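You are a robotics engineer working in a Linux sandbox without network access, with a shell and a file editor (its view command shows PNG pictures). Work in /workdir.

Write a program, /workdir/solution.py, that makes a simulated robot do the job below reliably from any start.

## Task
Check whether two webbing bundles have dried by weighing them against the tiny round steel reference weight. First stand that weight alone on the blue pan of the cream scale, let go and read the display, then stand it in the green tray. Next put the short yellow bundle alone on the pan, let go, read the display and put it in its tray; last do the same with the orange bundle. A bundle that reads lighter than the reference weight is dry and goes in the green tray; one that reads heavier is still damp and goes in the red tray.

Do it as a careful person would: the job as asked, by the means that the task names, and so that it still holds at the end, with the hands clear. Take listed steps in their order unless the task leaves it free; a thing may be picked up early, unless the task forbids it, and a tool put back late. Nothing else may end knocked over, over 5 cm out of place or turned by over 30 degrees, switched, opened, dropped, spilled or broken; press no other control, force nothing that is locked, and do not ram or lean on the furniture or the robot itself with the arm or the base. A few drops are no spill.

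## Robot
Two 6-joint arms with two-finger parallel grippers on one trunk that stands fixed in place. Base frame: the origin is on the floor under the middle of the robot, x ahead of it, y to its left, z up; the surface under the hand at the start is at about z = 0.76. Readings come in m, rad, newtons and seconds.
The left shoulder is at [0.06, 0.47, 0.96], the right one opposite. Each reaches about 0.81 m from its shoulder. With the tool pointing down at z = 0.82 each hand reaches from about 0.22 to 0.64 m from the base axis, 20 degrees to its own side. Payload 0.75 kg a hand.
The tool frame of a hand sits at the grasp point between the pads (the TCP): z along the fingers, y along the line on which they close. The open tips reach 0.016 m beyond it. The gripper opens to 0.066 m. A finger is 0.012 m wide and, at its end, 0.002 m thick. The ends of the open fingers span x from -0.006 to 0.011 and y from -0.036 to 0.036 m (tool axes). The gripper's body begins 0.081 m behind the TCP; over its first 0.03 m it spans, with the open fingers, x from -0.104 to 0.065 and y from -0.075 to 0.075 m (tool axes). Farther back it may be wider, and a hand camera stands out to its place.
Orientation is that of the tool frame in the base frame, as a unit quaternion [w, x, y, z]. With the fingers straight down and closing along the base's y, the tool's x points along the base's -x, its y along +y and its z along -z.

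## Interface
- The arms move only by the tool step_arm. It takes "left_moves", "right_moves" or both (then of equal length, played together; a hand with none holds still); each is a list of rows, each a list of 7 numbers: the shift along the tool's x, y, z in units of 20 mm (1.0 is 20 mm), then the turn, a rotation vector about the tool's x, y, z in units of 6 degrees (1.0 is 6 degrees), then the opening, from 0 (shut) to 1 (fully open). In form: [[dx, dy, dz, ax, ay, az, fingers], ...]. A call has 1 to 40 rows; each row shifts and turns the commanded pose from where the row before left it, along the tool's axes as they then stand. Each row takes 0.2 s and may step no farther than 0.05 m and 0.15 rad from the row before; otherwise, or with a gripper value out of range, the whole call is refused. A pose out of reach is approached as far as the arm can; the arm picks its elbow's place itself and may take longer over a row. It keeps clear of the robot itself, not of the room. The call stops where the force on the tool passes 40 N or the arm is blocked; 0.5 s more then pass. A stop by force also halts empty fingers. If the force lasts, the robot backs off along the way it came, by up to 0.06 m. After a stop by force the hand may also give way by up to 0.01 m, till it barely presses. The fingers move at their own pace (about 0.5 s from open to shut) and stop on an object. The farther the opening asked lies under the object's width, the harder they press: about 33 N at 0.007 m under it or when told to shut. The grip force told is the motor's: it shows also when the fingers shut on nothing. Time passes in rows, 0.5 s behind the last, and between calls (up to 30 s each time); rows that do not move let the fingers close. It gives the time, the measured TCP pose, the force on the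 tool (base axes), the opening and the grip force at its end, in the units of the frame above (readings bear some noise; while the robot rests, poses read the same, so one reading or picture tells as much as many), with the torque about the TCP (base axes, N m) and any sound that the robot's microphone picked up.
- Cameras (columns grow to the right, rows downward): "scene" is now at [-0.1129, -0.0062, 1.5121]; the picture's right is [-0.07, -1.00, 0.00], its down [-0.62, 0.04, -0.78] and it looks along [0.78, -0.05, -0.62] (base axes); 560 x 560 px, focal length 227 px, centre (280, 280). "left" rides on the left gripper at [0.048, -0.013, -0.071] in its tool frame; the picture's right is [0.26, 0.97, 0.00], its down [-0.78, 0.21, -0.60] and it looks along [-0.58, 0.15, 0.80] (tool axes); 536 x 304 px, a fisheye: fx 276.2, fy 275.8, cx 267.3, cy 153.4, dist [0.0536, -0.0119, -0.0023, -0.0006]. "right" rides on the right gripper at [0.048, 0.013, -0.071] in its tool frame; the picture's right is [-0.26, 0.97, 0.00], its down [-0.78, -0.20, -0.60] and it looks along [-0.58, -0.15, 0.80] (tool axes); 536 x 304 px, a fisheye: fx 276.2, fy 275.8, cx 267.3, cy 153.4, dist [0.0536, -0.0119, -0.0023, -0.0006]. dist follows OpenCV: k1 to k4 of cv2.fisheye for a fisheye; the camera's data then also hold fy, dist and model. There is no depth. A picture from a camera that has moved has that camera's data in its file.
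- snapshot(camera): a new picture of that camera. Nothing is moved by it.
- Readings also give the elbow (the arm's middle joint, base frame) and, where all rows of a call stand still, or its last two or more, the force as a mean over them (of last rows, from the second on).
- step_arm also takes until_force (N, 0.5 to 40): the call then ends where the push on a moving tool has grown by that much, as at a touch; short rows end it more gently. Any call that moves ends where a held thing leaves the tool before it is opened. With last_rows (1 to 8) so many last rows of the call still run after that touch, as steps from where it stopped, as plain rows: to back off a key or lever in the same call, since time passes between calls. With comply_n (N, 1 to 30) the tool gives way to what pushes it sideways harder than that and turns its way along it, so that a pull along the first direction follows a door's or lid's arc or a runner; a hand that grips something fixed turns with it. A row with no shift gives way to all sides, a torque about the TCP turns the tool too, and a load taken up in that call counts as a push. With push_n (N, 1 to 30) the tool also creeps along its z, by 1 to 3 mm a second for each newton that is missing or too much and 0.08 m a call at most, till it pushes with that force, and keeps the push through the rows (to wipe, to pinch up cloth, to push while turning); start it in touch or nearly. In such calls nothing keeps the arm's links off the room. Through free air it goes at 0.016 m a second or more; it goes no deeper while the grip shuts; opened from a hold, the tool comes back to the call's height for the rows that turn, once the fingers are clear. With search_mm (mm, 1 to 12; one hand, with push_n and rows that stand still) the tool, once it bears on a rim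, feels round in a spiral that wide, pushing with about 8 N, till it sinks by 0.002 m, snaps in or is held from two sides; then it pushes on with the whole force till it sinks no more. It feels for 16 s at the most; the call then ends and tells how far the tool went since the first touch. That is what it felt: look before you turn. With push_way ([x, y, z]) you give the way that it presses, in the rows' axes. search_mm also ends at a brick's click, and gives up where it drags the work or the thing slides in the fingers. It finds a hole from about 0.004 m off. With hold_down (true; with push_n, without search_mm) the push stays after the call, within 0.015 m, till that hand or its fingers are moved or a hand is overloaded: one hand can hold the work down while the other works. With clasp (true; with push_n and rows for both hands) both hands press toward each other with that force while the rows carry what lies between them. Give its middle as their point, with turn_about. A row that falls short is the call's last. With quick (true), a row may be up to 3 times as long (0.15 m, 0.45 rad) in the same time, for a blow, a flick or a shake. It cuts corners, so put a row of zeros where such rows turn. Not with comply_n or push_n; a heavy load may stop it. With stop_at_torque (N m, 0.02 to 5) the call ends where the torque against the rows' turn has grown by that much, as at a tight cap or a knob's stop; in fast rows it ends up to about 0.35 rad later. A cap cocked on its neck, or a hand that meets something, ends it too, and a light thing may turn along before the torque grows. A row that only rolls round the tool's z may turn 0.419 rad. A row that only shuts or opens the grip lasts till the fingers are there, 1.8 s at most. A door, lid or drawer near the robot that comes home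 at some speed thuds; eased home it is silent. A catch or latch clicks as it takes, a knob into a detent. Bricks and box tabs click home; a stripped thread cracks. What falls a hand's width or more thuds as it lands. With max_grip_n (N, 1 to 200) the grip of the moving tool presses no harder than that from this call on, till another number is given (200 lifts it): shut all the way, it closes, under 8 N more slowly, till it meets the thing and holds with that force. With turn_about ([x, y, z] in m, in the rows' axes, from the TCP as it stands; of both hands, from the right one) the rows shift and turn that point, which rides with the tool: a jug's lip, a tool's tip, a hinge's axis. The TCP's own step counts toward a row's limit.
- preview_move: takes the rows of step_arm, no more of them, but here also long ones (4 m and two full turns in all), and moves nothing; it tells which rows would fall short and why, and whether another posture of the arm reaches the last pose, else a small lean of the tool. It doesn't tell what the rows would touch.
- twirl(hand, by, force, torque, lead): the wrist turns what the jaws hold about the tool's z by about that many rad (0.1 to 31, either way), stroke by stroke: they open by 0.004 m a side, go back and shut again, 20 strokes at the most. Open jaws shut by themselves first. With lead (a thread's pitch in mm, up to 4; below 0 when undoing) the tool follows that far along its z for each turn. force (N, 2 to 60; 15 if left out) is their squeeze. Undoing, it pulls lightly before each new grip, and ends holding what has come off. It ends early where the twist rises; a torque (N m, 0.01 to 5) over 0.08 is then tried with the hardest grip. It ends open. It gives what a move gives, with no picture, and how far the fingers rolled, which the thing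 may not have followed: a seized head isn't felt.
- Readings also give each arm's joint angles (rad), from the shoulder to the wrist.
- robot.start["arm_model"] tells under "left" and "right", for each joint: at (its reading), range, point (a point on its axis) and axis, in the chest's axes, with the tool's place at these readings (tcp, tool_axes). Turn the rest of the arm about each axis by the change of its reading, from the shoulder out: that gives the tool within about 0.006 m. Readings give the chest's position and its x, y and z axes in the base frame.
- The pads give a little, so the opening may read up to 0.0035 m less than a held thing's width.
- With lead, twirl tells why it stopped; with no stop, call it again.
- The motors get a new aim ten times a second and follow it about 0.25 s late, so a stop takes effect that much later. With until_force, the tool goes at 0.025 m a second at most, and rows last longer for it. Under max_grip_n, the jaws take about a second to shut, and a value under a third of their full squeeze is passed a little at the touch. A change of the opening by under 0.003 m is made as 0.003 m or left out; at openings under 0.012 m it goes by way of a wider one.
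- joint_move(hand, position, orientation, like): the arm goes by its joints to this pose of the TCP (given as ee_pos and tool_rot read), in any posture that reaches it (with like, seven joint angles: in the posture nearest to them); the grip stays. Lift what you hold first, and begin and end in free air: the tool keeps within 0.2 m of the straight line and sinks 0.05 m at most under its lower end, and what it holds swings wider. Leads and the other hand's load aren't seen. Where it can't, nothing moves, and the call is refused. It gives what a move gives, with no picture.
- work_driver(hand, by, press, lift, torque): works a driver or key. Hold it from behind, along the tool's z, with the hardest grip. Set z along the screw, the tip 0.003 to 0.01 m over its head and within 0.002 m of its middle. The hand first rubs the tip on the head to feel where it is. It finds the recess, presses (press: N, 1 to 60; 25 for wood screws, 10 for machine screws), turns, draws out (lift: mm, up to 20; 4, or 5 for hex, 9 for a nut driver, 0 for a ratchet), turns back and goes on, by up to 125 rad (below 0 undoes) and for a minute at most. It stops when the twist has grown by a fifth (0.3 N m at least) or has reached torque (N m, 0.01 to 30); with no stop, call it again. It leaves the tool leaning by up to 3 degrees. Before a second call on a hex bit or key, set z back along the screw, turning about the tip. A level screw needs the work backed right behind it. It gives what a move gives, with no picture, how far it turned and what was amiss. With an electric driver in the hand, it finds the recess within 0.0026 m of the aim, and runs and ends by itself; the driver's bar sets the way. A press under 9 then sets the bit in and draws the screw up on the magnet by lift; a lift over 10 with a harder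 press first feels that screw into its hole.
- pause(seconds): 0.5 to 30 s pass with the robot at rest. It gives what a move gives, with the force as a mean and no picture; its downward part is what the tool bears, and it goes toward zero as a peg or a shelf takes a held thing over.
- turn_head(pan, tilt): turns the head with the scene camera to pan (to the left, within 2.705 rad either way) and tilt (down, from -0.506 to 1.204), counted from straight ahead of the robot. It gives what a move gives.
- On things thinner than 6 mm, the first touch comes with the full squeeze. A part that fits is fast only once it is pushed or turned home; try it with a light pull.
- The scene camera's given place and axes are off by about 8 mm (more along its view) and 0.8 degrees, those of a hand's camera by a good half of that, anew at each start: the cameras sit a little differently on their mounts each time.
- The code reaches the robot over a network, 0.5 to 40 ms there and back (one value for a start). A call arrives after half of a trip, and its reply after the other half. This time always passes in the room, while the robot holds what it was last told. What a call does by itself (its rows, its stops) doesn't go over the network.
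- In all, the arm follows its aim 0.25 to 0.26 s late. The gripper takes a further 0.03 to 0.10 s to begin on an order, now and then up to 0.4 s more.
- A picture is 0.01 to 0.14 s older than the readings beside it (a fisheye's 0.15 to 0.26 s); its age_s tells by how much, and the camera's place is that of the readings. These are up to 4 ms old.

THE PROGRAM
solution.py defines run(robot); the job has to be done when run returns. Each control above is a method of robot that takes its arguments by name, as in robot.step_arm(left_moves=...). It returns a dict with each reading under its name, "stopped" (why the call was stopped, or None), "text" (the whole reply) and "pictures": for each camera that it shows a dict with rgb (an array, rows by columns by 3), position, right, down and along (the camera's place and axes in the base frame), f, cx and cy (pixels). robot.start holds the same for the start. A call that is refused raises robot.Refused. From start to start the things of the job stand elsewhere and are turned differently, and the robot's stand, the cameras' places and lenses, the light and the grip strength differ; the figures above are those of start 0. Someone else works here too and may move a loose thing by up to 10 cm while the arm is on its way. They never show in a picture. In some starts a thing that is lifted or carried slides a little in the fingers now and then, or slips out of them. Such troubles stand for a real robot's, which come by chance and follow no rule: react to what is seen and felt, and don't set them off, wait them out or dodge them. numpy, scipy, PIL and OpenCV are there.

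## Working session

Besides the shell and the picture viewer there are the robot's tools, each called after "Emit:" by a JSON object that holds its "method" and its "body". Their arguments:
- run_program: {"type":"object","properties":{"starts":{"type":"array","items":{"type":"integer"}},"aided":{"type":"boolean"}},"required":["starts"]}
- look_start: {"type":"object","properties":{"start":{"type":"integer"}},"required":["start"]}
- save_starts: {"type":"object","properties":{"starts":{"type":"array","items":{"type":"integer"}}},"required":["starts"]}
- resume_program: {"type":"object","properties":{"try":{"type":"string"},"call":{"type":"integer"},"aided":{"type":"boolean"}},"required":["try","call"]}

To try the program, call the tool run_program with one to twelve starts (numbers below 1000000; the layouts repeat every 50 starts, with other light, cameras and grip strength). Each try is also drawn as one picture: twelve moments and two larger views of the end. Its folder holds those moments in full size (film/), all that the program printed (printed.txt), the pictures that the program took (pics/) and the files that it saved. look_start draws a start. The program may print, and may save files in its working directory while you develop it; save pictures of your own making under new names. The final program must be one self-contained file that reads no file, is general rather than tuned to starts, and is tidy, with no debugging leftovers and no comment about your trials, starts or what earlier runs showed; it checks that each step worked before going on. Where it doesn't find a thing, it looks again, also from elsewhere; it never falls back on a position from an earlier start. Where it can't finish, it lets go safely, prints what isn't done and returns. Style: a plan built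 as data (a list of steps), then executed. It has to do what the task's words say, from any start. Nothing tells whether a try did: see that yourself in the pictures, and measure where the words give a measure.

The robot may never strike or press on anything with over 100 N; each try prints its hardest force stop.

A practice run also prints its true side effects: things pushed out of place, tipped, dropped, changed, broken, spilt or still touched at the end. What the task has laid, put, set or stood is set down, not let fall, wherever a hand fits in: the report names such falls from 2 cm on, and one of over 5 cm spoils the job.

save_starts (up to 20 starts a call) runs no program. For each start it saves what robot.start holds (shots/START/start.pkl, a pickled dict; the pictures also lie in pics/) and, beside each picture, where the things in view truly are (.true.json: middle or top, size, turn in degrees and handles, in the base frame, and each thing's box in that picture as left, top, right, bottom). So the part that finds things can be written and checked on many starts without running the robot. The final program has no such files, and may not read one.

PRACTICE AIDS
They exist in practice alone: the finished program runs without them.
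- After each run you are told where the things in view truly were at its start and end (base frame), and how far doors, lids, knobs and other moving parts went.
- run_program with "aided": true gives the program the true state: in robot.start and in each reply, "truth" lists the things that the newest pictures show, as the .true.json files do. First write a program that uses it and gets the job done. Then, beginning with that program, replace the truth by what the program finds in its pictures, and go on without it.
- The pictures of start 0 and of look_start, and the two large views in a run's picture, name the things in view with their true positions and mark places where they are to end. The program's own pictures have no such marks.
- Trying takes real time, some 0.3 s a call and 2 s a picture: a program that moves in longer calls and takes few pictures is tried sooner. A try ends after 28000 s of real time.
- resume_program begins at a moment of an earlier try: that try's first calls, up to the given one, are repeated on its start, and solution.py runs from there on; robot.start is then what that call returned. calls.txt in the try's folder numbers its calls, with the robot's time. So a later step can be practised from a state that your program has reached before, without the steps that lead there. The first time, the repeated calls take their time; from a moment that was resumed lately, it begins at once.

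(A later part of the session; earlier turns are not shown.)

```bash
cd /workdir; cat > tab.py <<'E'
import json,pickle,os
for s in range(50):
    if not os.path.exists(f'shots/{s}'): continue
    T={}
    for c in ['scene','left','right']:
        for t in json.load(open(f'shots/{s}/pics/000_{c}.true.json'))['things']:
            T[(t['name'],tuple(t.get('centre',t.get('top'))))]=t
    d=pickle.load(open(f'shots/{s}/start.pkl','rb'))
    o=f'{s:2d} '
    for k,t in sorted(T.items()):
        n=t['name']
        if n in('pass tray','counting scale tare button','counting scale'): continue
        c=k[1]
        o+=f"| {n[:7]} {c[0]:.3f} {c[1]:.3f} {c[2]:.3f} y{t.get('yaw'):.0f} "+(str(t['size']) if 'bundle' in n or s==0 else '')
    print(o, d['head pan, tilt'], np_ if 0 else '', d['pictures']['scene']['position'], d['pictures']['scene']['f'])
E
python3 tab.py
```

```text
 0 | check w 0.365 -0.493 0.780 y110 [0.024, 0.024, 0.04]| countin 0.580 0.043 0.864 y-90 [0.26, 0.22]| green p 0.450 -0.280 0.764 y90 [0.204, 0.184]| red rej 0.520 0.330 0.764 y90 [0.204, 0.184]| webbing 0.350 0.320 0.775 y90 [0.19, 0.06, 0.03]| webbing 0.475 -0.455 0.772 y170 [0.154, 0.04, 0.025] [-0.066, 0.67]  [-0.1129 -0.0062  1.5121] 227.1
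 1 | check w 0.362 -0.484 0.780 y131 | countin 0.580 0.042 0.864 y-90 | green p 0.450 -0.280 0.764 y90 | red rej 0.520 0.330 0.764 y90 | webbing 0.327 0.332 0.775 y86 [0.19, 0.06, 0.03]| webbing 0.495 -0.493 0.772 y96 [0.154, 0.04, 0.025]| webbing 0.679 -0.280 0.784 y90 [0.199, 0.06, 0.04]| webbing 0.679 -0.280 0.864 y92 [0.199, 0.06, 0.04] [-0.047, 0.902]  [-0.1252 -0.0039  1.4917] 289.9
 2 | check w 0.340 -0.494 0.780 y-92 | countin 0.580 0.043 0.864 y-90 | green p 0.450 -0.280 0.764 y90 | red rej 0.520 0.330 0.764 y90 | webbing 0.347 0.342 0.775 y87 [0.19, 0.06, 0.03]| webbing 0.488 -0.499 0.772 y58 [0.154, 0.04, 0.025]| webbing 0.679 -0.280 0.864 y92 [0.199, 0.06, 0.04] [-0.073, 0.773]  [-0.1178 -0.0066  1.5027] 233.3
 3 | check w 0.357 -0.461 0.780 y-13 | countin 0.580 0.042 0.864 y-90 | green p 0.450 -0.280 0.764 y90 | red rej 0.520 0.330 0.764 y90 | reject  0.520 0.330 0.790 y90 | webbing 0.324 0.341 0.775 y-100 [0.19, 0.06, 0.03]| webbing 0.475 -0.455 0.772 y170 [0.154, 0.04, 0.025]| webbing 0.679 -0.280 0.784 y90 [0.199, 0.06, 0.04]| webbing 0.679 -0.280 0.864 y92 [0.199, 0.06, 0.04] [-0.04, 0.913]  [-0.1258 -0.0033  1.4908] 279.2
 4 | check w 0.321 -0.439 0.780 y-124 | countin 0.580 0.042 0.864 y-90 | green p 0.450 -0.280 0.764 y90 | red rej 0.520 0.330 0.764 y90 | webbing 0.332 0.343 0.775 y84 [0.19, 0.06, 0.03]| webbing 0.475 -0.455 0.772 y170 [0.154, 0.04, 0.025]| webbing 0.679 -0.280 0.864 y92 [0.199, 0.06, 0.04] [-0.054, 0.845]  [-0.1218 -0.0046  1.4964] 216.4
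 5 | check w 0.364 -0.472 0.780 y178 | countin 0.580 0.043 0.864 y-90 | green p 0.450 -0.280 0.764 y90 | red rej 0.520 0.330 0.764 y90 | reject  0.520 0.330 0.790 y90 | webbing 0.353 0.422 0.775 y-84 [0.19, 0.06, 0.03]| webbing 0.467 -0.484 0.772 y139 [0.154, 0.04, 0.025]| webbing 0.679 -0.280 0.784 y90 [0.199, 0.06, 0.04]| webbing 0.679 -0.280 0.864 y92 [0.199, 0.06, 0.04] [0.014, 0.777]  [-1.1770e-01  1.1000e-03  1.5024e+00] 258.9
 6 | check w 0.335 -0.476 0.780 y-60 | countin 0.580 0.042 0.864 y-90 | green p 0.450 -0.280 0.764 y90 | red rej 0.520 0.330 0.764 y90 | reject  0.520 0.330 0.790 y90 | webbing 0.351 0.361 0.775 y81 [0.19, 0.06, 0.03]| webbing 0.449 -0.460 0.772 y-10 [0.154, 0.04, 0.025]| webbing 0.679 -0.280 0.864 y92 [0.199, 0.06, 0.04] [-0.035, 0.78]  [-0.118  -0.0031  1.5022] 261.9
 7 | check w 0.321 -0.494 0.780 y172 | countin 0.580 0.042 0.864 y-90 | green p 0.450 -0.280 0.764 y90 | red rej 0.520 0.330 0.764 y90 | reject  0.520 0.330 0.790 y90 | webbing 0.350 0.320 0.775 y90 [0.19, 0.06, 0.03]| webbing 0.470 -0.493 0.772 y-70 [0.154, 0.04, 0.025] [-0.094, 0.932]  [-0.1274 -0.0075  1.4892] 278.9
 8 | check w 0.355 -0.472 0.780 y-60 | countin 0.580 0.042 0.864 y-90 | green p 0.450 -0.280 0.764 y90 | red rej 0.520 0.330 0.764 y90 | webbing 0.350 0.320 0.775 y90 [0.19, 0.06, 0.03]| webbing 0.475 -0.455 0.772 y170 [0.154, 0.04, 0.025]| webbing 0.679 -0.280 0.784 y90 [0.199, 0.06, 0.04]| webbing 0.679 -0.280 0.864 y92 [0.199, 0.06, 0.04]| webbing 0.790 -0.280 0.824 y-179 [0.302, 0.051, 0.04]| webbing 0.790 -0.280 0.864 y91 [0.199, 0.06, 0.04]| webbing 0.790 -0.207 0.824 y179 [0.302, 0.051, 0.04] [-0.049, 0.904]  [-0.1254 -0.004   1.4915] 212.4
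 9 | check w 0.397 -0.499 0.780 y85 | countin 0.580 0.042 0.864 y-90 | green p 0.450 -0.280 0.764 y90 | red rej 0.520 0.330 0.764 y90 | reject  0.520 0.330 0.790 y90 | webbing 0.314 0.389 0.775 y-89 [0.19, 0.06, 0.03]| webbing 0.512 -0.492 0.772 y-85 [0.154, 0.04, 0.025] [0.012, 0.901]  [-1.2510e-01  1.0000e-03  1.4918e+00] 231.8
10 | check w 0.368 -0.468 0.780 y126 | countin 0.580 0.042 0.864 y-90 | green p 0.450 -0.280 0.764 y90 | red rej 0.520 0.330 0.764 y90 | webbing 0.352 0.334 0.775 y-95 [0.19, 0.06, 0.03]| webbing 0.493 -0.500 0.772 y93 [0.154, 0.04, 0.025]| webbing 0.649 -0.585 0.864 y88 [0.19, 0.06, 0.04]| webbing 0.679 -0.280 0.784 y90 [0.199, 0.06, 0.04]| webbing 0.679 -0.280 0.864 y92 [0.199, 0.06, 0.04]| webbing 0.790 -0.280 0.864 y91 [0.199, 0.06, 0.04] [-0.058, 0.976]  [-0.1302 -0.0045  1.4858] 269.1
11 | check w 0.368 -0.472 0.780 y96 | countin 0.580 0.043 0.864 y-90 | green p 0.450 -0.280 0.764 y90 | red rej 0.520 0.330 0.764 y90 | webbing 0.334 0.325 0.775 y110 [0.19, 0.06, 0.03]| webbing 0.467 -0.492 0.772 y-89 [0.154, 0.04, 0.025] [-0.07, 0.771]  [-0.1177 -0.0064  1.5029] 276.2
12 | check w 0.329 -0.503 0.780 y-143 | countin 0.580 -0.008 0.864 y-90 | green p 0.450 -0.330 0.764 y90 | red rej 0.520 0.280 0.764 y90 | reject  0.520 0.280 0.790 y90 | webbing 0.350 0.270 0.775 y90 [0.19, 0.06, 0.03]| webbing 0.463 -0.541 0.772 y121 [0.154, 0.04, 0.025]| webbing 0.649 -0.635 0.864 y88 [0.19, 0.06, 0.04]| webbing 0.679 -0.330 0.784 y90 [0.199, 0.06, 0.04]| webbing 0.679 -0.330 0.864 y92 [0.199, 0.06, 0.04] [-0.068, 0.846]  [-0.1219 -0.0058  1.4962] 225.3
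13 | check w 0.339 -0.454 0.780 y-2 | countin 0.580 0.042 0.864 y-90 | green p 0.450 -0.280 0.764 y90 | red rej 0.520 0.330 0.764 y90 | reject  0.520 0.330 0.790 y90 | webbing 0.350 0.320 0.775 y90 [0.19, 0.06, 0.03]| webbing 0.475 -0.455 0.772 y170 [0.154, 0.04, 0.025]| webbing 0.679 -0.280 0.784 y90 [0.199, 0.06, 0.04]| webbing 0.679 -0.280 0.864 y92 [0.199, 0.06, 0.04] [-0.058, 0.794]  [-0.1188 -0.005   1.5009] 265.4
14 | check w 0.340 -0.386 0.780 y-131 | countin 0.580 0.092 0.864 y-90 | green p 0.450 -0.230 0.764 y90 | red rej 0.520 0.380 0.764 y90 | webbing 0.341 0.433 0.775 y-86 [0.19, 0.06, 0.03]| webbing 0.475 -0.405 0.772 y170 [0.154, 0.04, 0.025] [0.068, 0.78]  [-0.1182  0.0061  1.5021] 251.0
15 | check w 0.341 -0.535 0.780 y29 | countin 0.580 -0.008 0.864 y-90 | green p 0.450 -0.330 0.764 y90 | red rej 0.520 0.280 0.764 y90 | reject  0.520 0.280 0.790 y90 | webbing 0.335 0.331 0.775 y101 [0.19, 0.06, 0.03]| webbing 0.475 -0.505 0.772 y170 [0.154, 0.04, 0.025]| webbing 0.649 -0.635 0.864 y88 [0.19, 0.06, 0.04]| webbing 0.679 -0.330 0.784 y90 [0.199, 0.06, 0.04]| webbing 0.679 -0.330 0.864 y92 [0.199, 0.06, 0.04]| webbing 0.790 -0.403 0.824 y178 [0.302, 0.051, 0.04]| webbing 0.790 -0.330 0.824 y-179 [0.302, 0.051, 0.04]| webbing 0.790 -0.330 0.864 y91 [0.199, 0.06, 0.04] [-0.075, 0.798]  [-0.1193 -0.0065  1.5005] 270.1
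16 | check w 0.338 -0.485 0.780 y-78 | countin 0.580 -0.008 0.864 y-90 | green p 0.450 -0.330 0.764 y90 | red rej 0.520 0.280 0.764 y90 | reject  0.520 0.280 0.790 y90 | webbing 0.350 0.270 0.775 y90 [0.19, 0.06, 0.03]| webbing 0.493 -0.550 0.772 y89 [0.154, 0.04, 0.025]| webbing 0.679 -0.330 0.784 y90 [0.199, 0.06, 0.04]| webbing 0.679 -0.330 0.864 y92 [0.199, 0.06, 0.04]| webbing 0.790 -0.330 0.864 y91 [0.199, 0.06, 0.04] [-0.14, 0.97]  [-0.1304 -0.0108  1.4863] 221.8
17 | check w 0.362 -0.515 0.780 y-78 | countin 0.580 -0.008 0.864 y-90 | green p 0.450 -0.330 0.764 y90 | red rej 0.520 0.280 0.764 y90 | reject  0.520 0.280 0.790 y90 | webbing 0.332 0.279 0.775 y87 [0.19, 0.06, 0.03]| webbing 0.475 -0.505 0.772 y170 [0.154, 0.04, 0.025]| webbing 0.679 -0.330 0.784 y90 [0.199, 0.06, 0.04]| webbing 0.679 -0.330 0.864 y92 [0.199, 0.06, 0.04] [-0.103, 0.901]  [-0.1254 -0.0085  1.4919] 223.1
18 | check w 0.311 -0.488 0.780 y-80 | countin 0.580 -0.007 0.864 y-90 | green p 0.450 -0.330 0.764 y90 | red rej 0.520 0.280 0.764 y90 | reject  0.520 0.280 0.790 y90 | webbing 0.327 0.282 0.775 y91 [0.19, 0.06, 0.03]| webbing 0.475 -0.505 0.772 y170 [0.154, 0.04, 0.025] [-0.068, 0.805]  [-0.1195 -0.0061  1.4999] 279.0
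19 | check w 0.368 -0.549 0.780 y40 | countin 0.580 -0.007 0.864 y-90 | green p 0.450 -0.330 0.764 y90 | red rej 0.520 0.280 0.764 y90 | reject  0.520 0.280 0.790 y90 | webbing 0.338 0.263 0.775 y-75 [0.19, 0.06, 0.03]| webbing 0.478 -0.542 0.772 y87 [0.154, 0.04, 0.025] [-0.143, 0.86]  [-0.1234 -0.012   1.4952] 287.1
20 | check w 0.338 -0.472 0.780 y47 | countin 0.580 0.042 0.864 y-90 | green p 0.450 -0.280 0.764 y90 | red rej 0.520 0.330 0.764 y90 | webbing 0.357 0.352 0.775 y-89 [0.19, 0.06, 0.03]| webbing 0.462 -0.484 0.772 y-152 [0.154, 0.04, 0.025] [-0.07, 0.819]  [-0.1202 -0.006   1.4988] 279.9
21 | check w 0.352 -0.394 0.780 y-86 | countin 0.580 0.092 0.864 y-90 | green p 0.450 -0.230 0.764 y90 | red rej 0.520 0.380 0.764 y90 | webbing 0.350 0.370 0.775 y90 [0.19, 0.06, 0.03]| webbing 0.471 -0.445 0.772 y-146 [0.154, 0.04, 0.025]| webbing 0.679 -0.230 0.864 y92 [0.199, 0.06, 0.04] [-0.024, 0.89]  [-0.1243 -0.002   1.4927] 245.0
22 | check w 0.330 -0.468 0.780 y38 | countin 0.580 0.042 0.864 y-90 | green p 0.450 -0.280 0.764 y90 | red rej 0.520 0.330 0.764 y90 | webbing 0.325 0.315 0.775 y-83 [0.19, 0.06, 0.03]| webbing 0.475 -0.455 0.772 y170 [0.154, 0.04, 0.025]| webbing 0.679 -0.280 0.864 y92 [0.199, 0.06, 0.04] [-0.091, 0.941]  [-0.1279 -0.0072  1.4885] 239.0
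23 | check w 0.333 -0.492 0.780 y160 | countin 0.580 0.042 0.864 y-90 | green p 0.450 -0.280 0.764 y90 | red rej 0.520 0.330 0.764 y90 | webbing 0.350 0.320 0.775 y90 [0.19, 0.06, 0.03]| webbing 0.475 -0.455 0.772 y170 [0.154, 0.04, 0.025] [-0.094, 0.709]  [-0.1148 -0.0087  1.5086] 251.3
24 | check w 0.335 -0.399 0.780 y-174 | countin 0.580 0.092 0.864 y-90 | green p 0.450 -0.230 0.764 y90 | red rej 0.520 0.380 0.764 y90 | reject  0.520 0.380 0.790 y90 | webbing 0.344 0.411 0.775 y-98 [0.19, 0.06, 0.03]| webbing 0.475 -0.405 0.772 y170 [0.154, 0.04, 0.025]| webbing 0.679 -0.230 0.864 y92 [0.199, 0.06, 0.04] [0.072, 0.845]  [-0.1218  0.006   1.4964] 278.5
25 | check w 0.353 -0.477 0.780 y106 | countin 0.580 0.043 0.864 y-90 | green p 0.450 -0.280 0.764 y90 | red rej 0.520 0.330 0.764 y90 | reject  0.520 0.330 0.790 y90 | webbing 0.350 0.320 0.775 y90 [0.19, 0.06, 0.03]| webbing 0.475 -0.455 0.772 y170 [0.154, 0.04, 0.025] [-0.044, 0.789]  [-0.1185 -0.0039  1.5012] 289.4
26 | check w 0.379 -0.487 0.780 y-160 | countin 0.580 0.042 0.864 y-90 | green p 0.450 -0.280 0.764 y90 | red rej 0.520 0.330 0.764 y90 | webbing 0.320 0.326 0.775 y-90 [0.19, 0.06, 0.03]| webbing 0.475 -0.500 0.772 y-113 [0.154, 0.04, 0.025]| webbing 0.649 -0.585 0.864 y88 [0.19, 0.06, 0.04]| webbing 0.679 -0.280 0.784 y90 [0.199, 0.06, 0.04]| webbing 0.679 -0.280 0.864 y92 [0.199, 0.06, 0.04] [-0.07, 0.955]  [-0.1288 -0.0055  1.4874] 250.6
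27 | check w 0.312 -0.402 0.780 y177 | countin 0.580 0.042 0.864 y-90 | green p 0.450 -0.280 0.764 y90 | red rej 0.520 0.330 0.764 y90 | reject  0.520 0.330 0.790 y90 | webbing 0.320 0.379 0.775 y-85 [0.19, 0.06, 0.03]| webbing 0.475 -0.455 0.772 y170 [0.154, 0.04, 0.025] [0.007, 0.796]  [-1.1890e-01  6.0000e-04  1.5007e+00] 267.7
28 | check w 0.370 -0.531 0.780 y-167 | countin 0.580 -0.008 0.864 y-90 | green p 0.450 -0.330 0.764 y90 | red rej 0.520 0.280 0.764 y90 | reject  0.520 0.280 0.790 y90 | webbing 0.354 0.308 0.775 y87 [0.19, 0.06, 0.03]| webbing 0.475 -0.505 0.772 y170 [0.154, 0.04, 0.025]| webbing 0.679 -0.330 0.784 y90 [0.199, 0.06, 0.04]| webbing 0.679 -0.330 0.864 y92 [0.199, 0.06, 0.04] [-0.126, 0.841]  [-0.1221 -0.0108  1.4968] 214.2
29 | check w 0.340 -0.494 0.780 y-164 | countin 0.580 -0.008 0.864 y-90 | green p 0.450 -0.330 0.764 y90 | red rej 0.520 0.280 0.764 y90 | reject  0.520 0.280 0.790 y90 | webbing 0.320 0.284 0.775 y-90 [0.19, 0.06, 0.03]| webbing 0.462 -0.548 0.772 y150 [0.154, 0.04, 0.025]| webbing 0.649 -0.635 0.784 y92 [0.19, 0.06, 0.04]| webbing 0.649 -0.635 0.864 y88 [0.19, 0.06, 0.04]| webbing 0.679 -0.330 0.784 y90 [0.199, 0.06, 0.04]| webbing 0.679 -0.330 0.864 y92 [0.199, 0.06, 0.04]| webbing 0.790 -0.330 0.864 y91 [0.199, 0.06, 0.04] [-0.11, 0.789]  [-0.119  -0.0098  1.5013] 210.4
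30 | check w 0.318 -0.435 0.780 y-37 | countin 0.580 0.042 0.864 y-90 | green p 0.450 -0.280 0.764 y90 | red rej 0.520 0.330 0.764 y90 | reject  0.520 0.330 0.790 y90 | webbing 0.358 0.350 0.775 y-89 [0.19, 0.06, 0.03]| webbing 0.475 -0.455 0.772 y170 [0.154, 0.04, 0.025]| webbing 0.679 -0.280 0.784 y90 [0.199, 0.06, 0.04]| webbing 0.679 -0.280 0.864 y92 [0.199, 0.06, 0.04] [0.023, 0.843]  [-0.1215  0.0019  1.4966] 228.2
31 | check w 0.312 -0.448 0.780 y-170 | countin 0.580 0.042 0.864 y-90 | green p 0.450 -0.280 0.764 y90 | red rej 0.520 0.330 0.764 y90 | reject  0.520 0.330 0.790 y90 | webbing 0.320 0.328 0.775 y94 [0.19, 0.06, 0.03]| webbing 0.423 -0.496 0.772 y137 [0.154, 0.04, 0.025]| webbing 0.679 -0.280 0.864 y92 [0.199, 0.06, 0.04] [-0.084, 0.674]  [-0.1132 -0.0079  1.5119] 208.7
32 | check w 0.351 -0.496 0.780 y59 | countin 0.580 0.042 0.864 y-90 | green p 0.450 -0.280 0.764 y90 | red rej 0.520 0.330 0.764 y90 | webbing 0.350 0.320 0.775 y90 [0.19, 0.06, 0.03]| webbing 0.479 -0.495 0.772 y114 [0.154, 0.04, 0.025]| webbing 0.679 -0.280 0.784 y90 [0.199, 0.06, 0.04]| webbing 0.679 -0.280 0.864 y92 [0.199, 0.06, 0.04] [-0.077, 0.73]  [-0.1156 -0.007   1.5067] 262.3
33 | check w 0.442 -0.537 0.780 y62 | countin 0.580 -0.008 0.864 y-90 | green p 0.450 -0.330 0.764 y90 | red rej 0.520 0.280 0.764 y90 | webbing 0.334 0.318 0.775 y100 [0.19, 0.06, 0.03]| webbing 0.511 -0.548 0.772 y-98 [0.154, 0.04, 0.025]| webbing 0.679 -0.330 0.864 y92 [0.199, 0.06, 0.04] [-0.035, 0.923]  [-0.1265 -0.0028  1.49  ] 279.9
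34 | check w 0.311 -0.482 0.780 y-135 | countin 0.580 0.042 0.864 y-90 | green p 0.450 -0.280 0.764 y90 | red rej 0.520 0.330 0.764 y90 | reject  0.520 0.330 0.790 y90 | webbing 0.355 0.336 0.775 y-84 [0.19, 0.06, 0.03]| webbing 0.464 -0.479 0.772 y-175 [0.154, 0.04, 0.025]| webbing 0.679 -0.280 0.784 y90 [0.199, 0.06, 0.04]| webbing 0.679 -0.280 0.864 y92 [0.199, 0.06, 0.04] [-0.054, 0.878]  [-0.1237 -0.0045  1.4937] 251.9
35 | check w 0.339 -0.396 0.780 y32 | countin 0.580 0.092 0.864 y-90 | green p 0.450 -0.230 0.764 y90 | red rej 0.520 0.380 0.764 y90 | webbing 0.350 0.370 0.775 y90 [0.19, 0.06, 0.03]| webbing 0.475 -0.405 0.772 y170 [0.154, 0.04, 0.025]| webbing 0.679 -0.230 0.864 y92 [0.199, 0.06, 0.04] [0.052, 0.744]  [-0.1163  0.0047  1.5054] 253.6
36 | check w 0.350 -0.465 0.780 y-81 | countin 0.580 0.043 0.864 y-90 | green p 0.450 -0.280 0.764 y90 | red rej 0.520 0.330 0.764 y90 | reject  0.520 0.330 0.790 y90 | webbing 0.336 0.340 0.775 y-84 [0.19, 0.06, 0.03]| webbing 0.476 -0.493 0.772 y63 [0.154, 0.04, 0.025]| webbing 0.679 -0.280 0.864 y92 [0.199, 0.06, 0.04] [-0.054, 0.981]  [-0.1304 -0.0042  1.4854] 232.9
37 | check w 0.385 -0.437 0.780 y-72 | countin 0.580 0.042 0.864 y-90 | green p 0.450 -0.280 0.764 y90 | red rej 0.520 0.330 0.764 y90 | reject  0.520 0.330 0.790 y90 | webbing 0.328 0.318 0.775 y-84 [0.19, 0.06, 0.03]| webbing 0.481 -0.499 0.772 y-105 [0.154, 0.04, 0.025]| webbing 0.679 -0.280 0.864 y92 [0.199, 0.06, 0.04] [-0.047, 0.902]  [-0.1252 -0.0038  1.4915] 218.0
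38 | check w 0.399 -0.533 0.780 y64 | countin 0.580 -0.008 0.864 y-90 | green p 0.450 -0.330 0.764 y90 | red rej 0.520 0.280 0.764 y90 | reject  0.520 0.280 0.790 y90 | webbing 0.345 0.333 0.775 y83 [0.19, 0.06, 0.03]| webbing 0.491 -0.542 0.772 y95 [0.154, 0.04, 0.025]| webbing 0.679 -0.330 0.784 y90 [0.199, 0.06, 0.04]| webbing 0.679 -0.330 0.864 y92 [0.199, 0.06, 0.04] [-0.066, 0.731]  [-0.1157 -0.006   1.5066] 239.0
39 | check w 0.358 -0.454 0.780 y142 | countin 0.580 0.042 0.864 y-90 | green p 0.450 -0.280 0.764 y90 | red rej 0.520 0.330 0.764 y90 | reject  0.520 0.330 0.790 y90 | webbing 0.350 0.320 0.775 y90 [0.19, 0.06, 0.03]| webbing 0.446 -0.497 0.772 y108 [0.154, 0.04, 0.025]| webbing 0.679 -0.280 0.784 y90 [0.199, 0.06, 0.04]| webbing 0.679 -0.280 0.864 y92 [0.199, 0.06, 0.04] [-0.065, 0.806]  [-0.1197 -0.0056  1.4998] 241.3
40 | check w 0.346 -0.489 0.780 y-106 | countin 0.580 -0.008 0.864 y-90 | green p 0.450 -0.330 0.764 y90 | red rej 0.520 0.280 0.764 y90 | webbing 0.326 0.293 0.775 y100 [0.19, 0.06, 0.03]| webbing 0.475 -0.505 0.772 y170 [0.154, 0.04, 0.025]| webbing 0.679 -0.330 0.784 y90 [0.199, 0.06, 0.04]| webbing 0.679 -0.330 0.864 y92 [0.199, 0.06, 0.04] [-0.108, 0.873]  [-0.1237 -0.0092  1.4941] 241.6
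41 | check w 0.310 -0.386 0.780 y-56 | countin 0.580 0.092 0.864 y-90 | green p 0.450 -0.230 0.764 y90 | red rej 0.520 0.380 0.764 y90 | webbing 0.335 0.388 0.775 y-78 [0.19, 0.06, 0.03]| webbing 0.441 -0.447 0.772 y-33 [0.154, 0.04, 0.025]| webbing 0.679 -0.230 0.864 y92 [0.199, 0.06, 0.04] [0.035, 0.922]  [-0.1263  0.0029  1.4901] 229.3
42 | check w 0.332 -0.450 0.780 y-131 | countin 0.580 0.042 0.864 y-90 | green p 0.450 -0.280 0.764 y90 | red rej 0.520 0.330 0.764 y90 | webbing 0.350 0.320 0.775 y90 [0.19, 0.06, 0.03]| webbing 0.480 -0.498 0.772 y82 [0.154, 0.04, 0.025]| webbing 0.649 -0.585 0.864 y88 [0.19, 0.06, 0.04]| webbing 0.679 -0.280 0.784 y90 [0.199, 0.06, 0.04]| webbing 0.679 -0.280 0.864 y92 [0.199, 0.06, 0.04]| webbing 0.790 -0.280 0.864 y91 [0.199, 0.06, 0.04] [-0.068, 0.838]  [-0.1214 -0.0059  1.497 ] 211.9
43 | check w 0.322 -0.419 0.780 y-168 | countin 0.580 0.092 0.864 y-90 | green p 0.450 -0.230 0.764 y90 | red rej 0.520 0.380 0.764 y90 | reject  0.520 0.380 0.790 y90 | webbing 0.318 0.397 0.775 y92 [0.19, 0.06, 0.03]| webbing 0.479 -0.441 0.772 y121 [0.154, 0.04, 0.025]| webbing 0.679 -0.230 0.864 y92 [0.199, 0.06, 0.04] [0.017, 0.778]  [-1.1790e-01  1.5000e-03  1.5022e+00] 209.5
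44 | check w 0.318 -0.430 0.780 y-39 | countin 0.580 0.092 0.864 y-90 | green p 0.450 -0.230 0.764 y90 | red rej 0.520 0.380 0.764 y90 | reject  0.520 0.380 0.790 y90 | webbing 0.336 0.413 0.775 y106 [0.19, 0.06, 0.03]| webbing 0.465 -0.449 0.772 y33 [0.154, 0.04, 0.025] [0.026, 0.983]  [-0.1305  0.002   1.4853] 262.3
45 | check w 0.328 -0.460 0.780 y34 | countin 0.580 0.042 0.864 y-90 | green p 0.450 -0.280 0.764 y90 | red rej 0.520 0.330 0.764 y90 | reject  0.520 0.330 0.790 y90 | webbing 0.350 0.320 0.775 y90 [0.19, 0.06, 0.03]| webbing 0.475 -0.455 0.772 y170 [0.154, 0.04, 0.025] [-0.019, 0.888]  [-0.1243 -0.0015  1.4928] 213.8
46 | check w 0.401 -0.437 0.780 y-139 | countin 0.580 0.042 0.864 y-90 | green p 0.450 -0.280 0.764 y90 | red rej 0.520 0.330 0.764 y90 | reject  0.520 0.330 0.790 y90 | webbing 0.324 0.357 0.775 y79 [0.19, 0.06, 0.03]| webbing 0.433 -0.496 0.772 y0 [0.154, 0.04, 0.025]| webbing 0.679 -0.280 0.784 y90 [0.199, 0.06, 0.04]| webbing 0.679 -0.280 0.864 y92 [0.199, 0.06, 0.04] [0.01, 0.737]  [-1.158e-01  9.000e-04  1.506e+00] 282.7
47 | check w 0.311 -0.459 0.780 y-30 | countin 0.580 0.042 0.864 y-90 | green p 0.450 -0.280 0.764 y90 | red rej 0.520 0.330 0.764 y90 | reject  0.520 0.330 0.790 y90 | webbing 0.350 0.320 0.775 y90 [0.19, 0.06, 0.03]| webbing 0.475 -0.455 0.772 y170 [0.154, 0.04, 0.025]| webbing 0.679 -0.280 0.864 y92 [0.199, 0.06, 0.04] [-0.009, 0.853]  [-1.2220e-01 -7.0000e-04  1.4956e+00] 228.4
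48 | check w 0.313 -0.431 0.780 y-160 | countin 0.580 0.042 0.864 y-90 | green p 0.450 -0.280 0.764 y90 | red rej 0.520 0.330 0.764 y90 | webbing 0.350 0.320 0.775 y90 [0.19, 0.06, 0.03]| webbing 0.455 -0.470 0.772 y-14 [0.154, 0.04, 0.025]| webbing 0.679 -0.280 0.864 y92 [0.199, 0.06, 0.04] [-0.072, 0.89]  [-0.1245 -0.0058  1.4927] 252.5
49 | check w 0.339 -0.456 0.780 y-124 | countin 0.580 0.042 0.864 y-90 | green p 0.450 -0.280 0.764 y90 | red rej 0.520 0.330 0.764 y90 | reject  0.520 0.330 0.790 y90 | webbing 0.340 0.378 0.775 y-99 [0.19, 0.06, 0.03]| webbing 0.447 -0.469 0.772 y-4 [0.154, 0.04, 0.025]| webbing 0.679 -0.280 0.784 y90 [0.199, 0.06, 0.04]| webbing 0.679 -0.280 0.864 y92 [0.199, 0.06, 0.04] [0.016, 0.859]  [-1.2240e-01  1.3000e-03  1.4953e+00] 271.5
```

```bash
cd /workdir; mkdir -p v; cat > mont.py <<'E'
import pickle,cv2,numpy as np,sys
def load(s): return pickle.load(open(f'shots/{s}/start.pkl','rb'))
ims=[]
for s in [0,1,2,5]:
    p=load(s)['pictures']['scene']
    # crop around table
    def pr(P):
        d=np.array(P)-p['position']; z=d@p['along']; return p['cx']+p['f']*(d@p['right'])/z,p['cy']+p['f']*(d@p['down'])/z
    u,v=pr([0.5,-0.1,0.8])
    h=int(p['f']*0.42); w=int(p['f']*0.85)
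    im=p['rgb'][max(0,int(v)-h):int(v)+h,max(0,int(u)-w):int(u)+w]
    ims.append(cv2.resize(im,(1000,494),interpolation=cv2.INTER_CUBIC))
M=np.vstack([np.hstack(ims[:2]),np.hstack(ims[2:])])
cv2.imwrite('v/m.png',M[...,::-1])
ims=[]
for s in [0,1,2,5,12,33]:
    p=load(s)['pictures']
    ims.append(np.hstack([p['left']['rgb'],p['right']['rgb']]))
M=np.hstack([np.vstack(ims[:3]),np.vstack(ims[3:])])
cv2.imwrite('v/m2.png',M[...,::-1])
E
python3 mont.py
```

```text
(no output)
```

View /workdir/v/m.png

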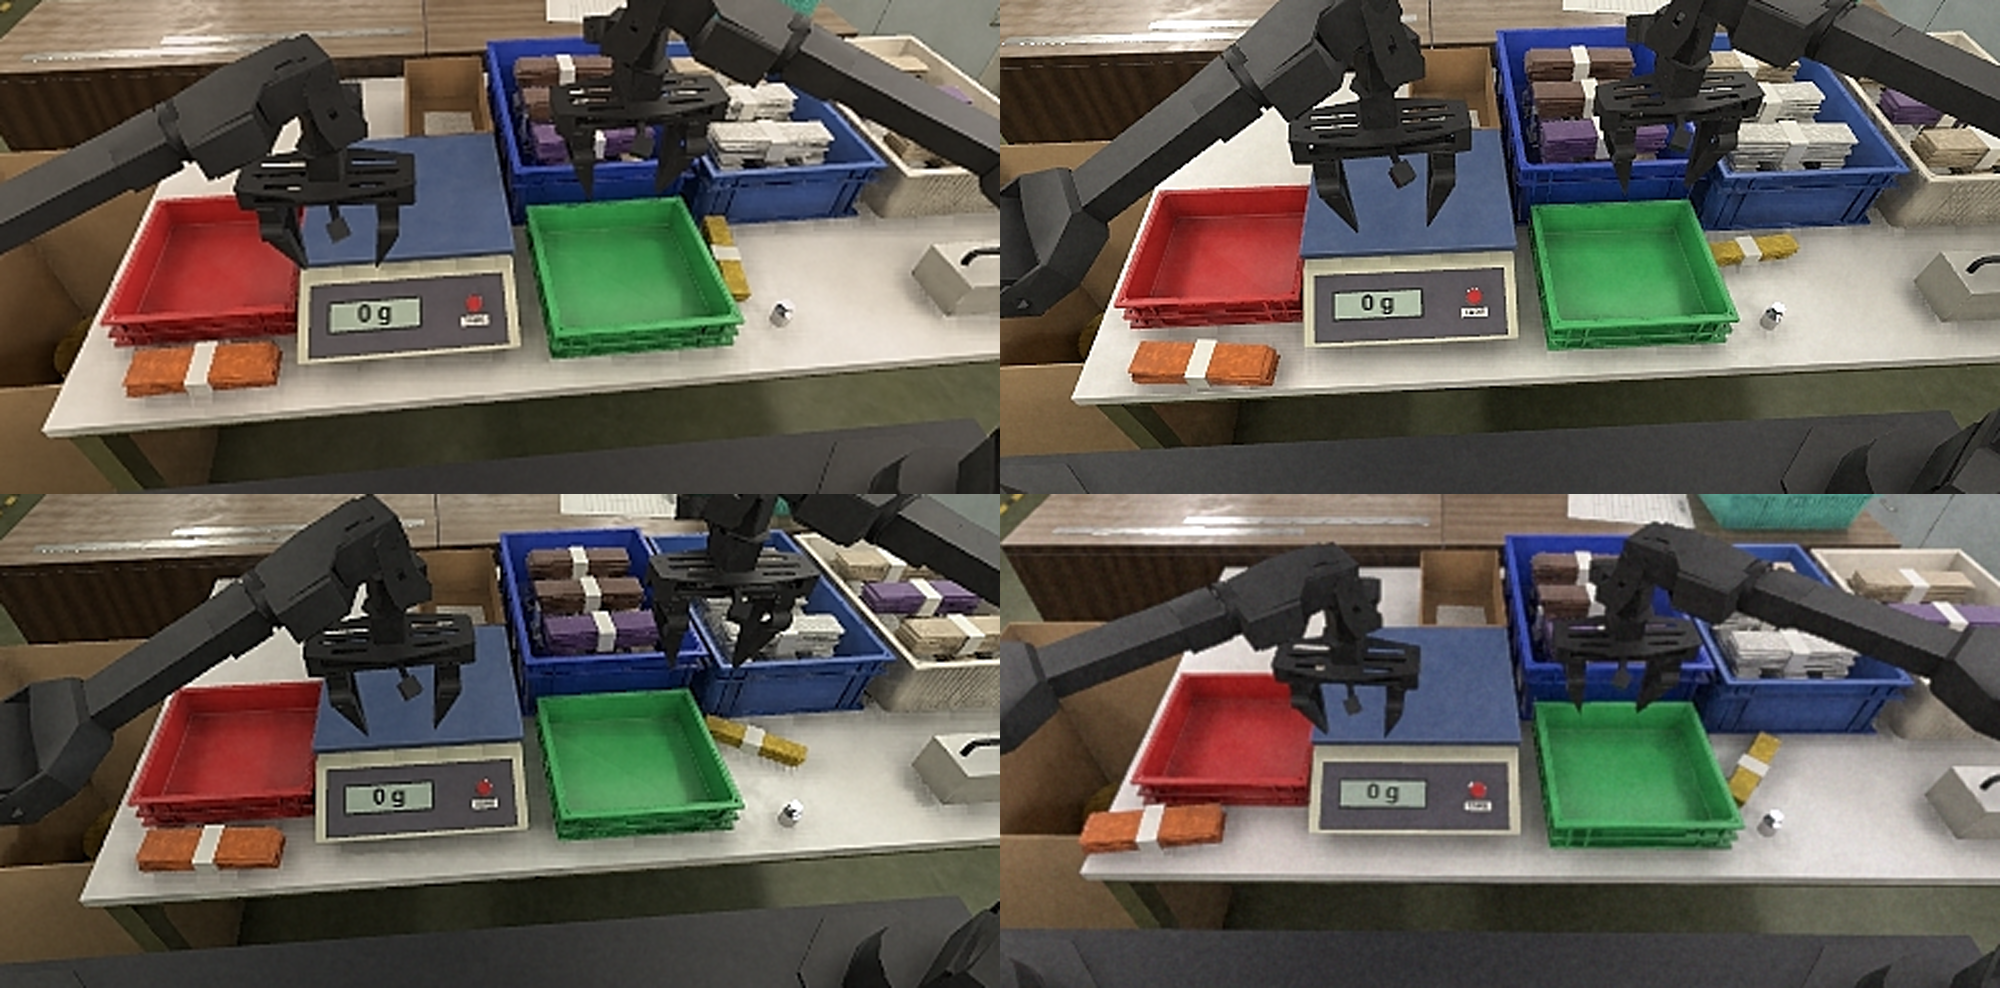

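View /workdir/v/m2.png

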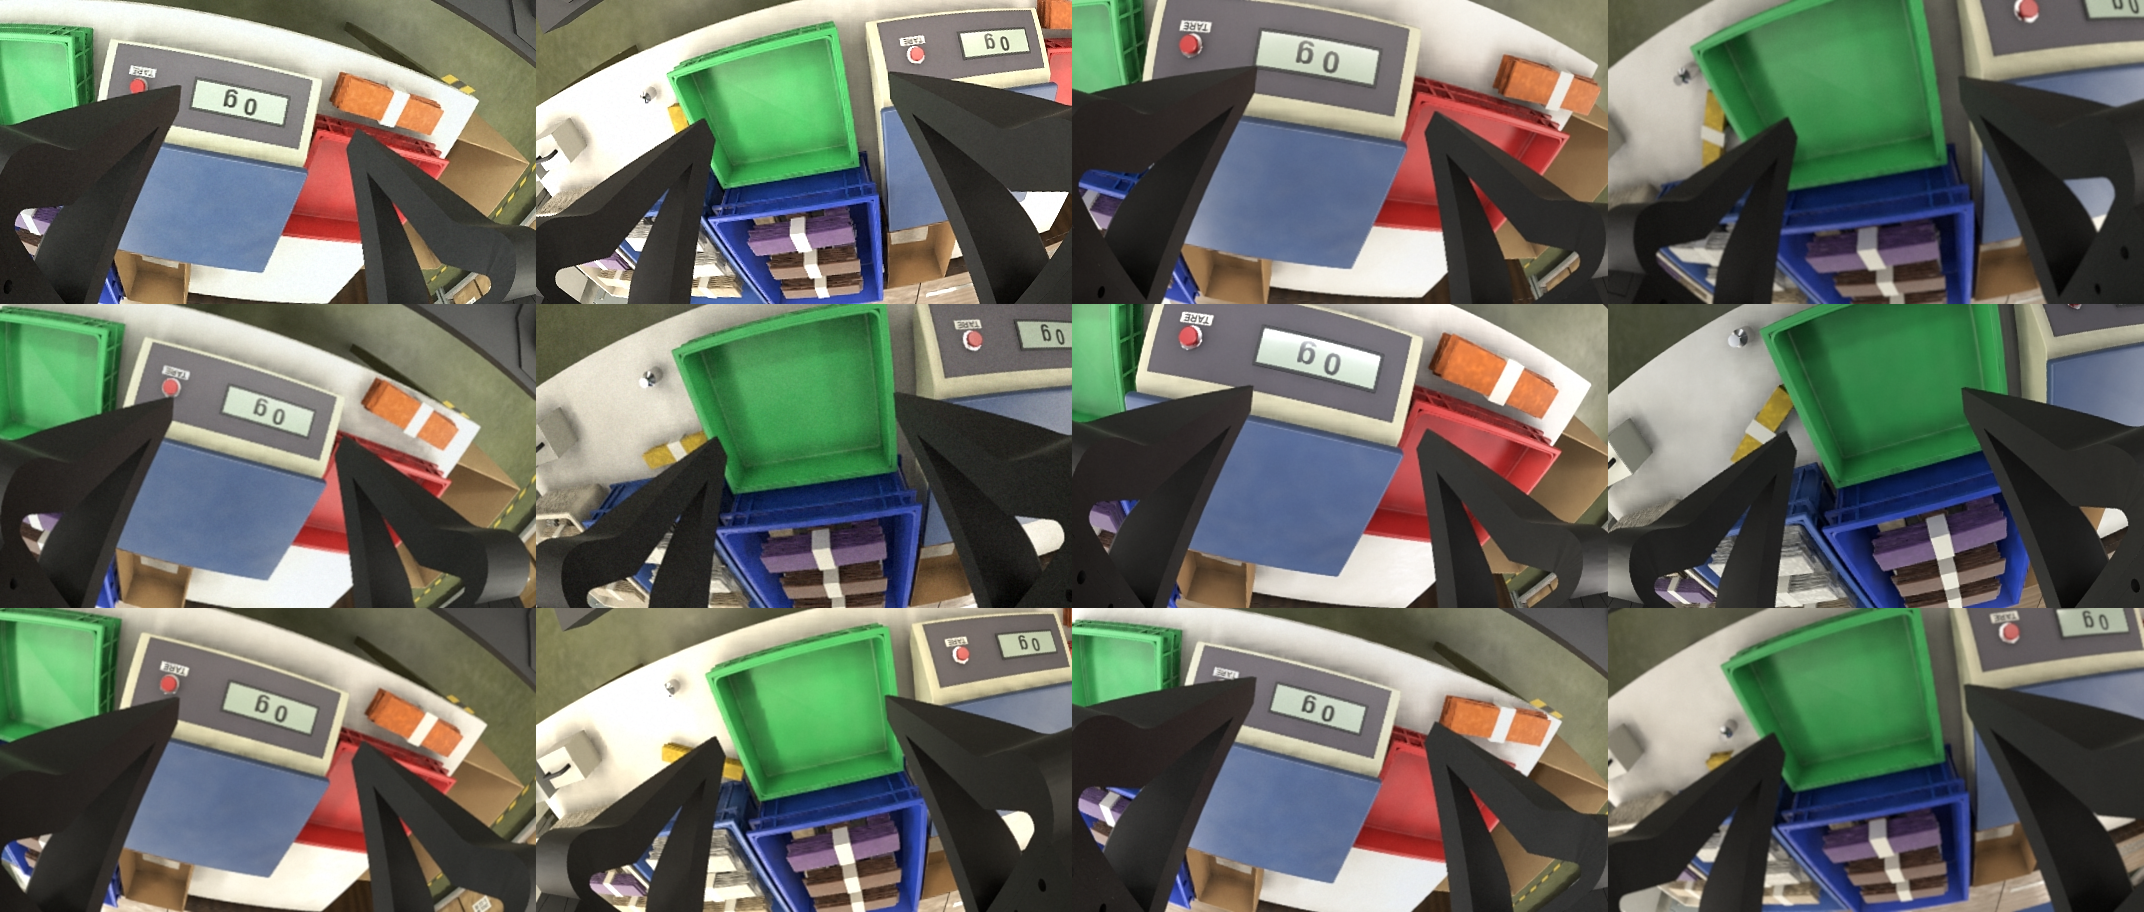

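```bash
cd /workdir; cat > solution.py <<'E'
import numpy as np, pickle, os, time
from scipy.spatial.transform import Rotation as Rot
def pose(r,h):
    q=r[h+'_tool_rot']; return np.array(r[h+'_ee_pos']),Rot.from_quat([q[1],q[2],q[3],q[0]]).as_matrix()
def ori(az,tilt):
    return (Rot.from_euler('z',az,degrees=True)*Rot.from_euler('y',180-tilt,degrees=True)).as_matrix()
def rows(p0,R0,p1,R1,g,step=0.03,ang=0.12):
    w=Rot.from_matrix(R0.T@R1).as_rotvec()
    n=max(1,int(np.ceil(max(np.linalg.norm(p1-p0)/step,np.linalg.norm(w)/ang))))
    out=[];R=R0
    for i in range(n):
        out.append([*(R.T@(p1-p0)/n/0.02),*(w/n/np.radians(6)),g]); R=R@Rot.from_rotvec(w/n).as_matrix()
    return [[float(x) for x in r] for r in out]
def run(robot):
    print(os.getcwd(), list(robot.start.keys()))
    log=[]
    h='right'
    p,R=pose(robot.start,h)
    def rep(r,tag):
        m,Rm=pose(r,h)
        print(tag,'t',r['time'],'err',np.round((m-p)*1000,1),np.round(np.degrees(Rot.from_matrix(Rm@R.T).as_rotvec()),1),'F',r[h+'_contact_force'],r['stopped'],list(r['pictures']),r[h+'_opening'],r[h+'_gripper_force'])
        log.append((tag,r))
    def go(p1,R1,g=1,tag='',**kw):
        nonlocal p,R
        p1=np.array(p1,float)
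        r=robot.step_arm(**{h+'_moves':rows(p,R,p1,R1,g,**{k:kw.pop(k) for k in ['step'] if k in kw})},**kw); p,R=p1,R1; rep(r,tag); return r
    r=go([0.32,-0.45,1.0],ori(0,25),tag='over'); print(r['text']); print({k:type(v) for k,v in r.items()})
    for i in range(3): go(p,R,tag='zero')
    r=robot.snapshot(camera='right'); print(r['text']); print(r.keys()); log.append(('snap',r))
    r=robot.snapshot(camera='scene'); log.append(('snap',r))
    go([0.365-0.04,-0.493,0.875],ori(0,25),tag='near'); log.append(('snap',robot.snapshot(camera='right')))
    for i in range(4): go(p+[0,0.002,0],R,tag='y+2')
    for i in range(4): go(p-[0,0.002,0],R,tag='y-2')
    for i in range(4): go(p+[0,0,0.002],R,tag='z+2')
    for i in range(4): go(p-[0,0,0.002],R,tag='z-2')
    for i in range(4): go(p+[0.002,0,0],R,tag='x+2')
    for i in range(4): go(p-[0.002,0,0],R,tag='x-2')
    go([0.365-0.02,-0.493,0.83],ori(0,25),tag='nearer'); log.append(('snap',robot.snapshot(camera='right')))
    go([0.365,-0.493,0.875],ori(0,25),tag='up')
    go([0.40,-0.60,0.82],ori(0,25),g=0.5,tag='aside')
    r=go([0.40,-0.60,0.75],ori(0,25),g=0.5,tag='touch',until_force=5,step=0.005); print(r['text'], pose(r,h)[0])
    p,R=pose(r,h)
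    go(p,R,g=0.5,tag='zero')
    go(p+[0,0,0.1],R,g=0.5,tag='up')
    r=robot.preview_move(right_moves=rows(p,R,np.array([0.55,0.05,0.9]),ori(45,20),1)); print(r['text'])
    r=robot.turn_head(pan=0,tilt=0.8); print(r['text'],list(r['pictures']))
    pickle.dump(log,open('log.pkl','wb'))
E
```

```text
(no output)
```

Emit:
{"method": "run_program", "body": {"starts": [0], "aided": true}}

```text
start 0: the program ran to its end; ended at 34 s after 41 calls; force stops 0; side effects: none; picture: runs/005_start0/film.png
truly, at the start (base frame, m): check weight middle [0.365, -0.493, 0.78], turned 110.0 degrees; counting scale pan top [0.58, 0.043, 0.864], turned -90.0 degrees; green pass tray top [0.45, -0.28, 0.764], turned 90.0 degrees; webbing bundle middle [0.475, -0.455, 0.772], turned 170.0 degrees; webbing bundle middle [0.35, 0.32, 0.775], turned 90.0 degrees; red reject tray top [0.52, 0.33, 0.764], turned 90.0 degrees; counting scale tare button middle [0.383, -0.047, 0.829], slid to -0.0 (shut 0.0, open 0.004); counting scale middle [0.525, 0.043, 0.812], turned -90.0 degrees; pass tray middle [0.45, -0.28, 0.79], turned 90.0 degrees
truly, at the end (base frame, m): check weight middle [0.365, -0.493, 0.78], turned 110.0 degrees; counting scale pan top [0.58, 0.043, 0.864], turned -90.0 degrees; green pass tray top [0.45, -0.28, 0.764], turned 90.0 degrees; webbing bundle middle [0.475, -0.455, 0.772], turned 170.0 degrees; webbing bundle middle [0.35, 0.32, 0.775], turned 90.0 degrees; red reject tray top [0.52, 0.33, 0.764], turned 90.0 degrees; block weight middle [0.39, -0.8, 0.81], turned 90.0 degrees; webbing bundle middle [0.649, -0.585, 0.864], turned 88.0 degrees; counting scale tare button middle [0.383, -0.047, 0.829], slid to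 -0.0 (shut 0.0, open 0.004); pass tray middle [0.45, -0.28, 0.79], turned 90.0 degrees; webbing bundle middle [0.76, -0.585, 0.864], turned 91.0 degrees; knob weight middle [0.4, -0.95, 0.822], turned 90.0 degrees; webbing bundle middle [0.76, -0.585, 0.824], turned -178.0 degrees; sample crate middle [0.76, -0.585, 0.82], turned 90.0 degrees; webbing bundle middle [0.76, -0.654, 0.824], turned -179.0 degrees; webbing bundle middle [0.62, -0.89, 0.864], turned 91.0 degrees
truly, parts that move: counting scale tare button slides from 0 (shut) to 4 (open) mm: -0 at the start, -0 to -0 on the way, -0 at the end
 -9.9] [ 1.   1.3 -0.4] F [0.6, -0.3, -12.6] None [] 0.0661 0.1
aside t 28.0 err [-1.9  6.9 -0.1] [0.9 0.  0.1] F [-9.6, 7.1, 4.7] None [] 0.0331 0.1
touch t 30.8 err [ 2.5  3.7 28.6] [ 0.7 -0.5  0.7] F [3.3, -0.9, -2.7] stopped in row 11 (right hand): the force on the tool changed by as much as was asked; the commanded pose now lies on the row's line, as far along as the tool got [] 0.0331 0.1
time: 30.8
left_ee_pos: [0.2768, 0.0878, 1.0758]
left_tool_rot: [-0.004, 0.0, 1.0, 0.005]
left_contact_force: [-3.6, 6.2, -5.4]
left_moment: [-0.29, -0.18, 0.05]
left_opening: 0.0661
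left_gripper_force: 0.0
left_joint angles: [1.054, 0.298, 0.0, 1.115, 0.002, 1.74, 1.052]
left_elbow: [0.132, 0.344, 1.2289]
right_ee_pos: [0.4025, -0.5963, 0.7786]
right_tool_rot: [0.221, -0.005, 0.975, 0.007]
right_contact_force: [3.3, -0.9, -2.7]
right_moment: [0.0, -0.1, 0.03]
right_opening: 0.0331
right_gripper_force: 0.1
right_joint angles: [-0.466, 0.319, 0.0, 2.349, 1.216, 0.222, -1.644]
right_elbow: [0.1949, -0.538, 1.2262]
right joints allow a turn about the tool's z of: [4.712, -1.396]
chest position: [0.0, 0.0002, 0.96]
chest axes: [[1.0, 0.0, 0.0], [0.0, 1.0, -0.0001], [0.0, 0.0001, 1.0]]
head pan, tilt: [-0.066, 0.67]
stopped in row 11 (right hand): the force on the tool changed by as much as was asked; the commanded pose now lies on the row's line, as far along as the tool got [ 0.4025 -0.5963  0.7786]
zero t 31.5 err [-0.4  0.   0. ] [-0.1  0.4 -0.2] F [5.7, 0.3, -2.1] None [] 0.0331 0.1
up t 32.9 err [ -5.4   2.  -11.2] [ 1.1  1.9 -0.7] F [-0.7, 1.3, -12.5] None [] 0.0331 0.0
right hand would fall short: row 21, 22, 23 (row 21: the arm is stretched; short by 0.009 m and 0.017 rad; no clear posture reaches the last pose from here)
time: 34.0
left_ee_pos: [0.2769, 0.0882, 1.0763]
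left_tool_rot: [-0.002, 0.0, 1.0, 0.005]
left_contact_force: [-3.0, 5.0, -3.4]
left_moment: [-0.21, -0.17, 0.03]
left_opening: 0.0661
left_gripper_force: 0.0
left_joint angles: [1.054, 0.3, 0.0, 1.114, 0.002, 1.74, 1.052]
left_elbow: [0.132, 0.344, 1.2289]
right_ee_pos: [0.3969, -0.5946, 0.8685]
right_tool_rot: [0.205, 0.001, 0.979, 0.015]
right_contact_force: [1.6, 1.5, -12.2]
right_moment: [-0.14, -0.24, -0.16]
right_opening: 0.0331
right_gripper_force: 0.1
right_joint angles: [-0.469, 0.037, 0.0, 2.293, 0.449, 0.496, -0.831]
right_elbow: [0.1229, -0.5019, 1.2581]
chest position: [0.0, 0.0001, 0.96]
chest axes: [[1.0, 0.0, 0.0], [0.0, 1.0, 0.0], [0.0, 0.0, 1.0]]
head pan, tilt: [0.0, 0.798] []
```

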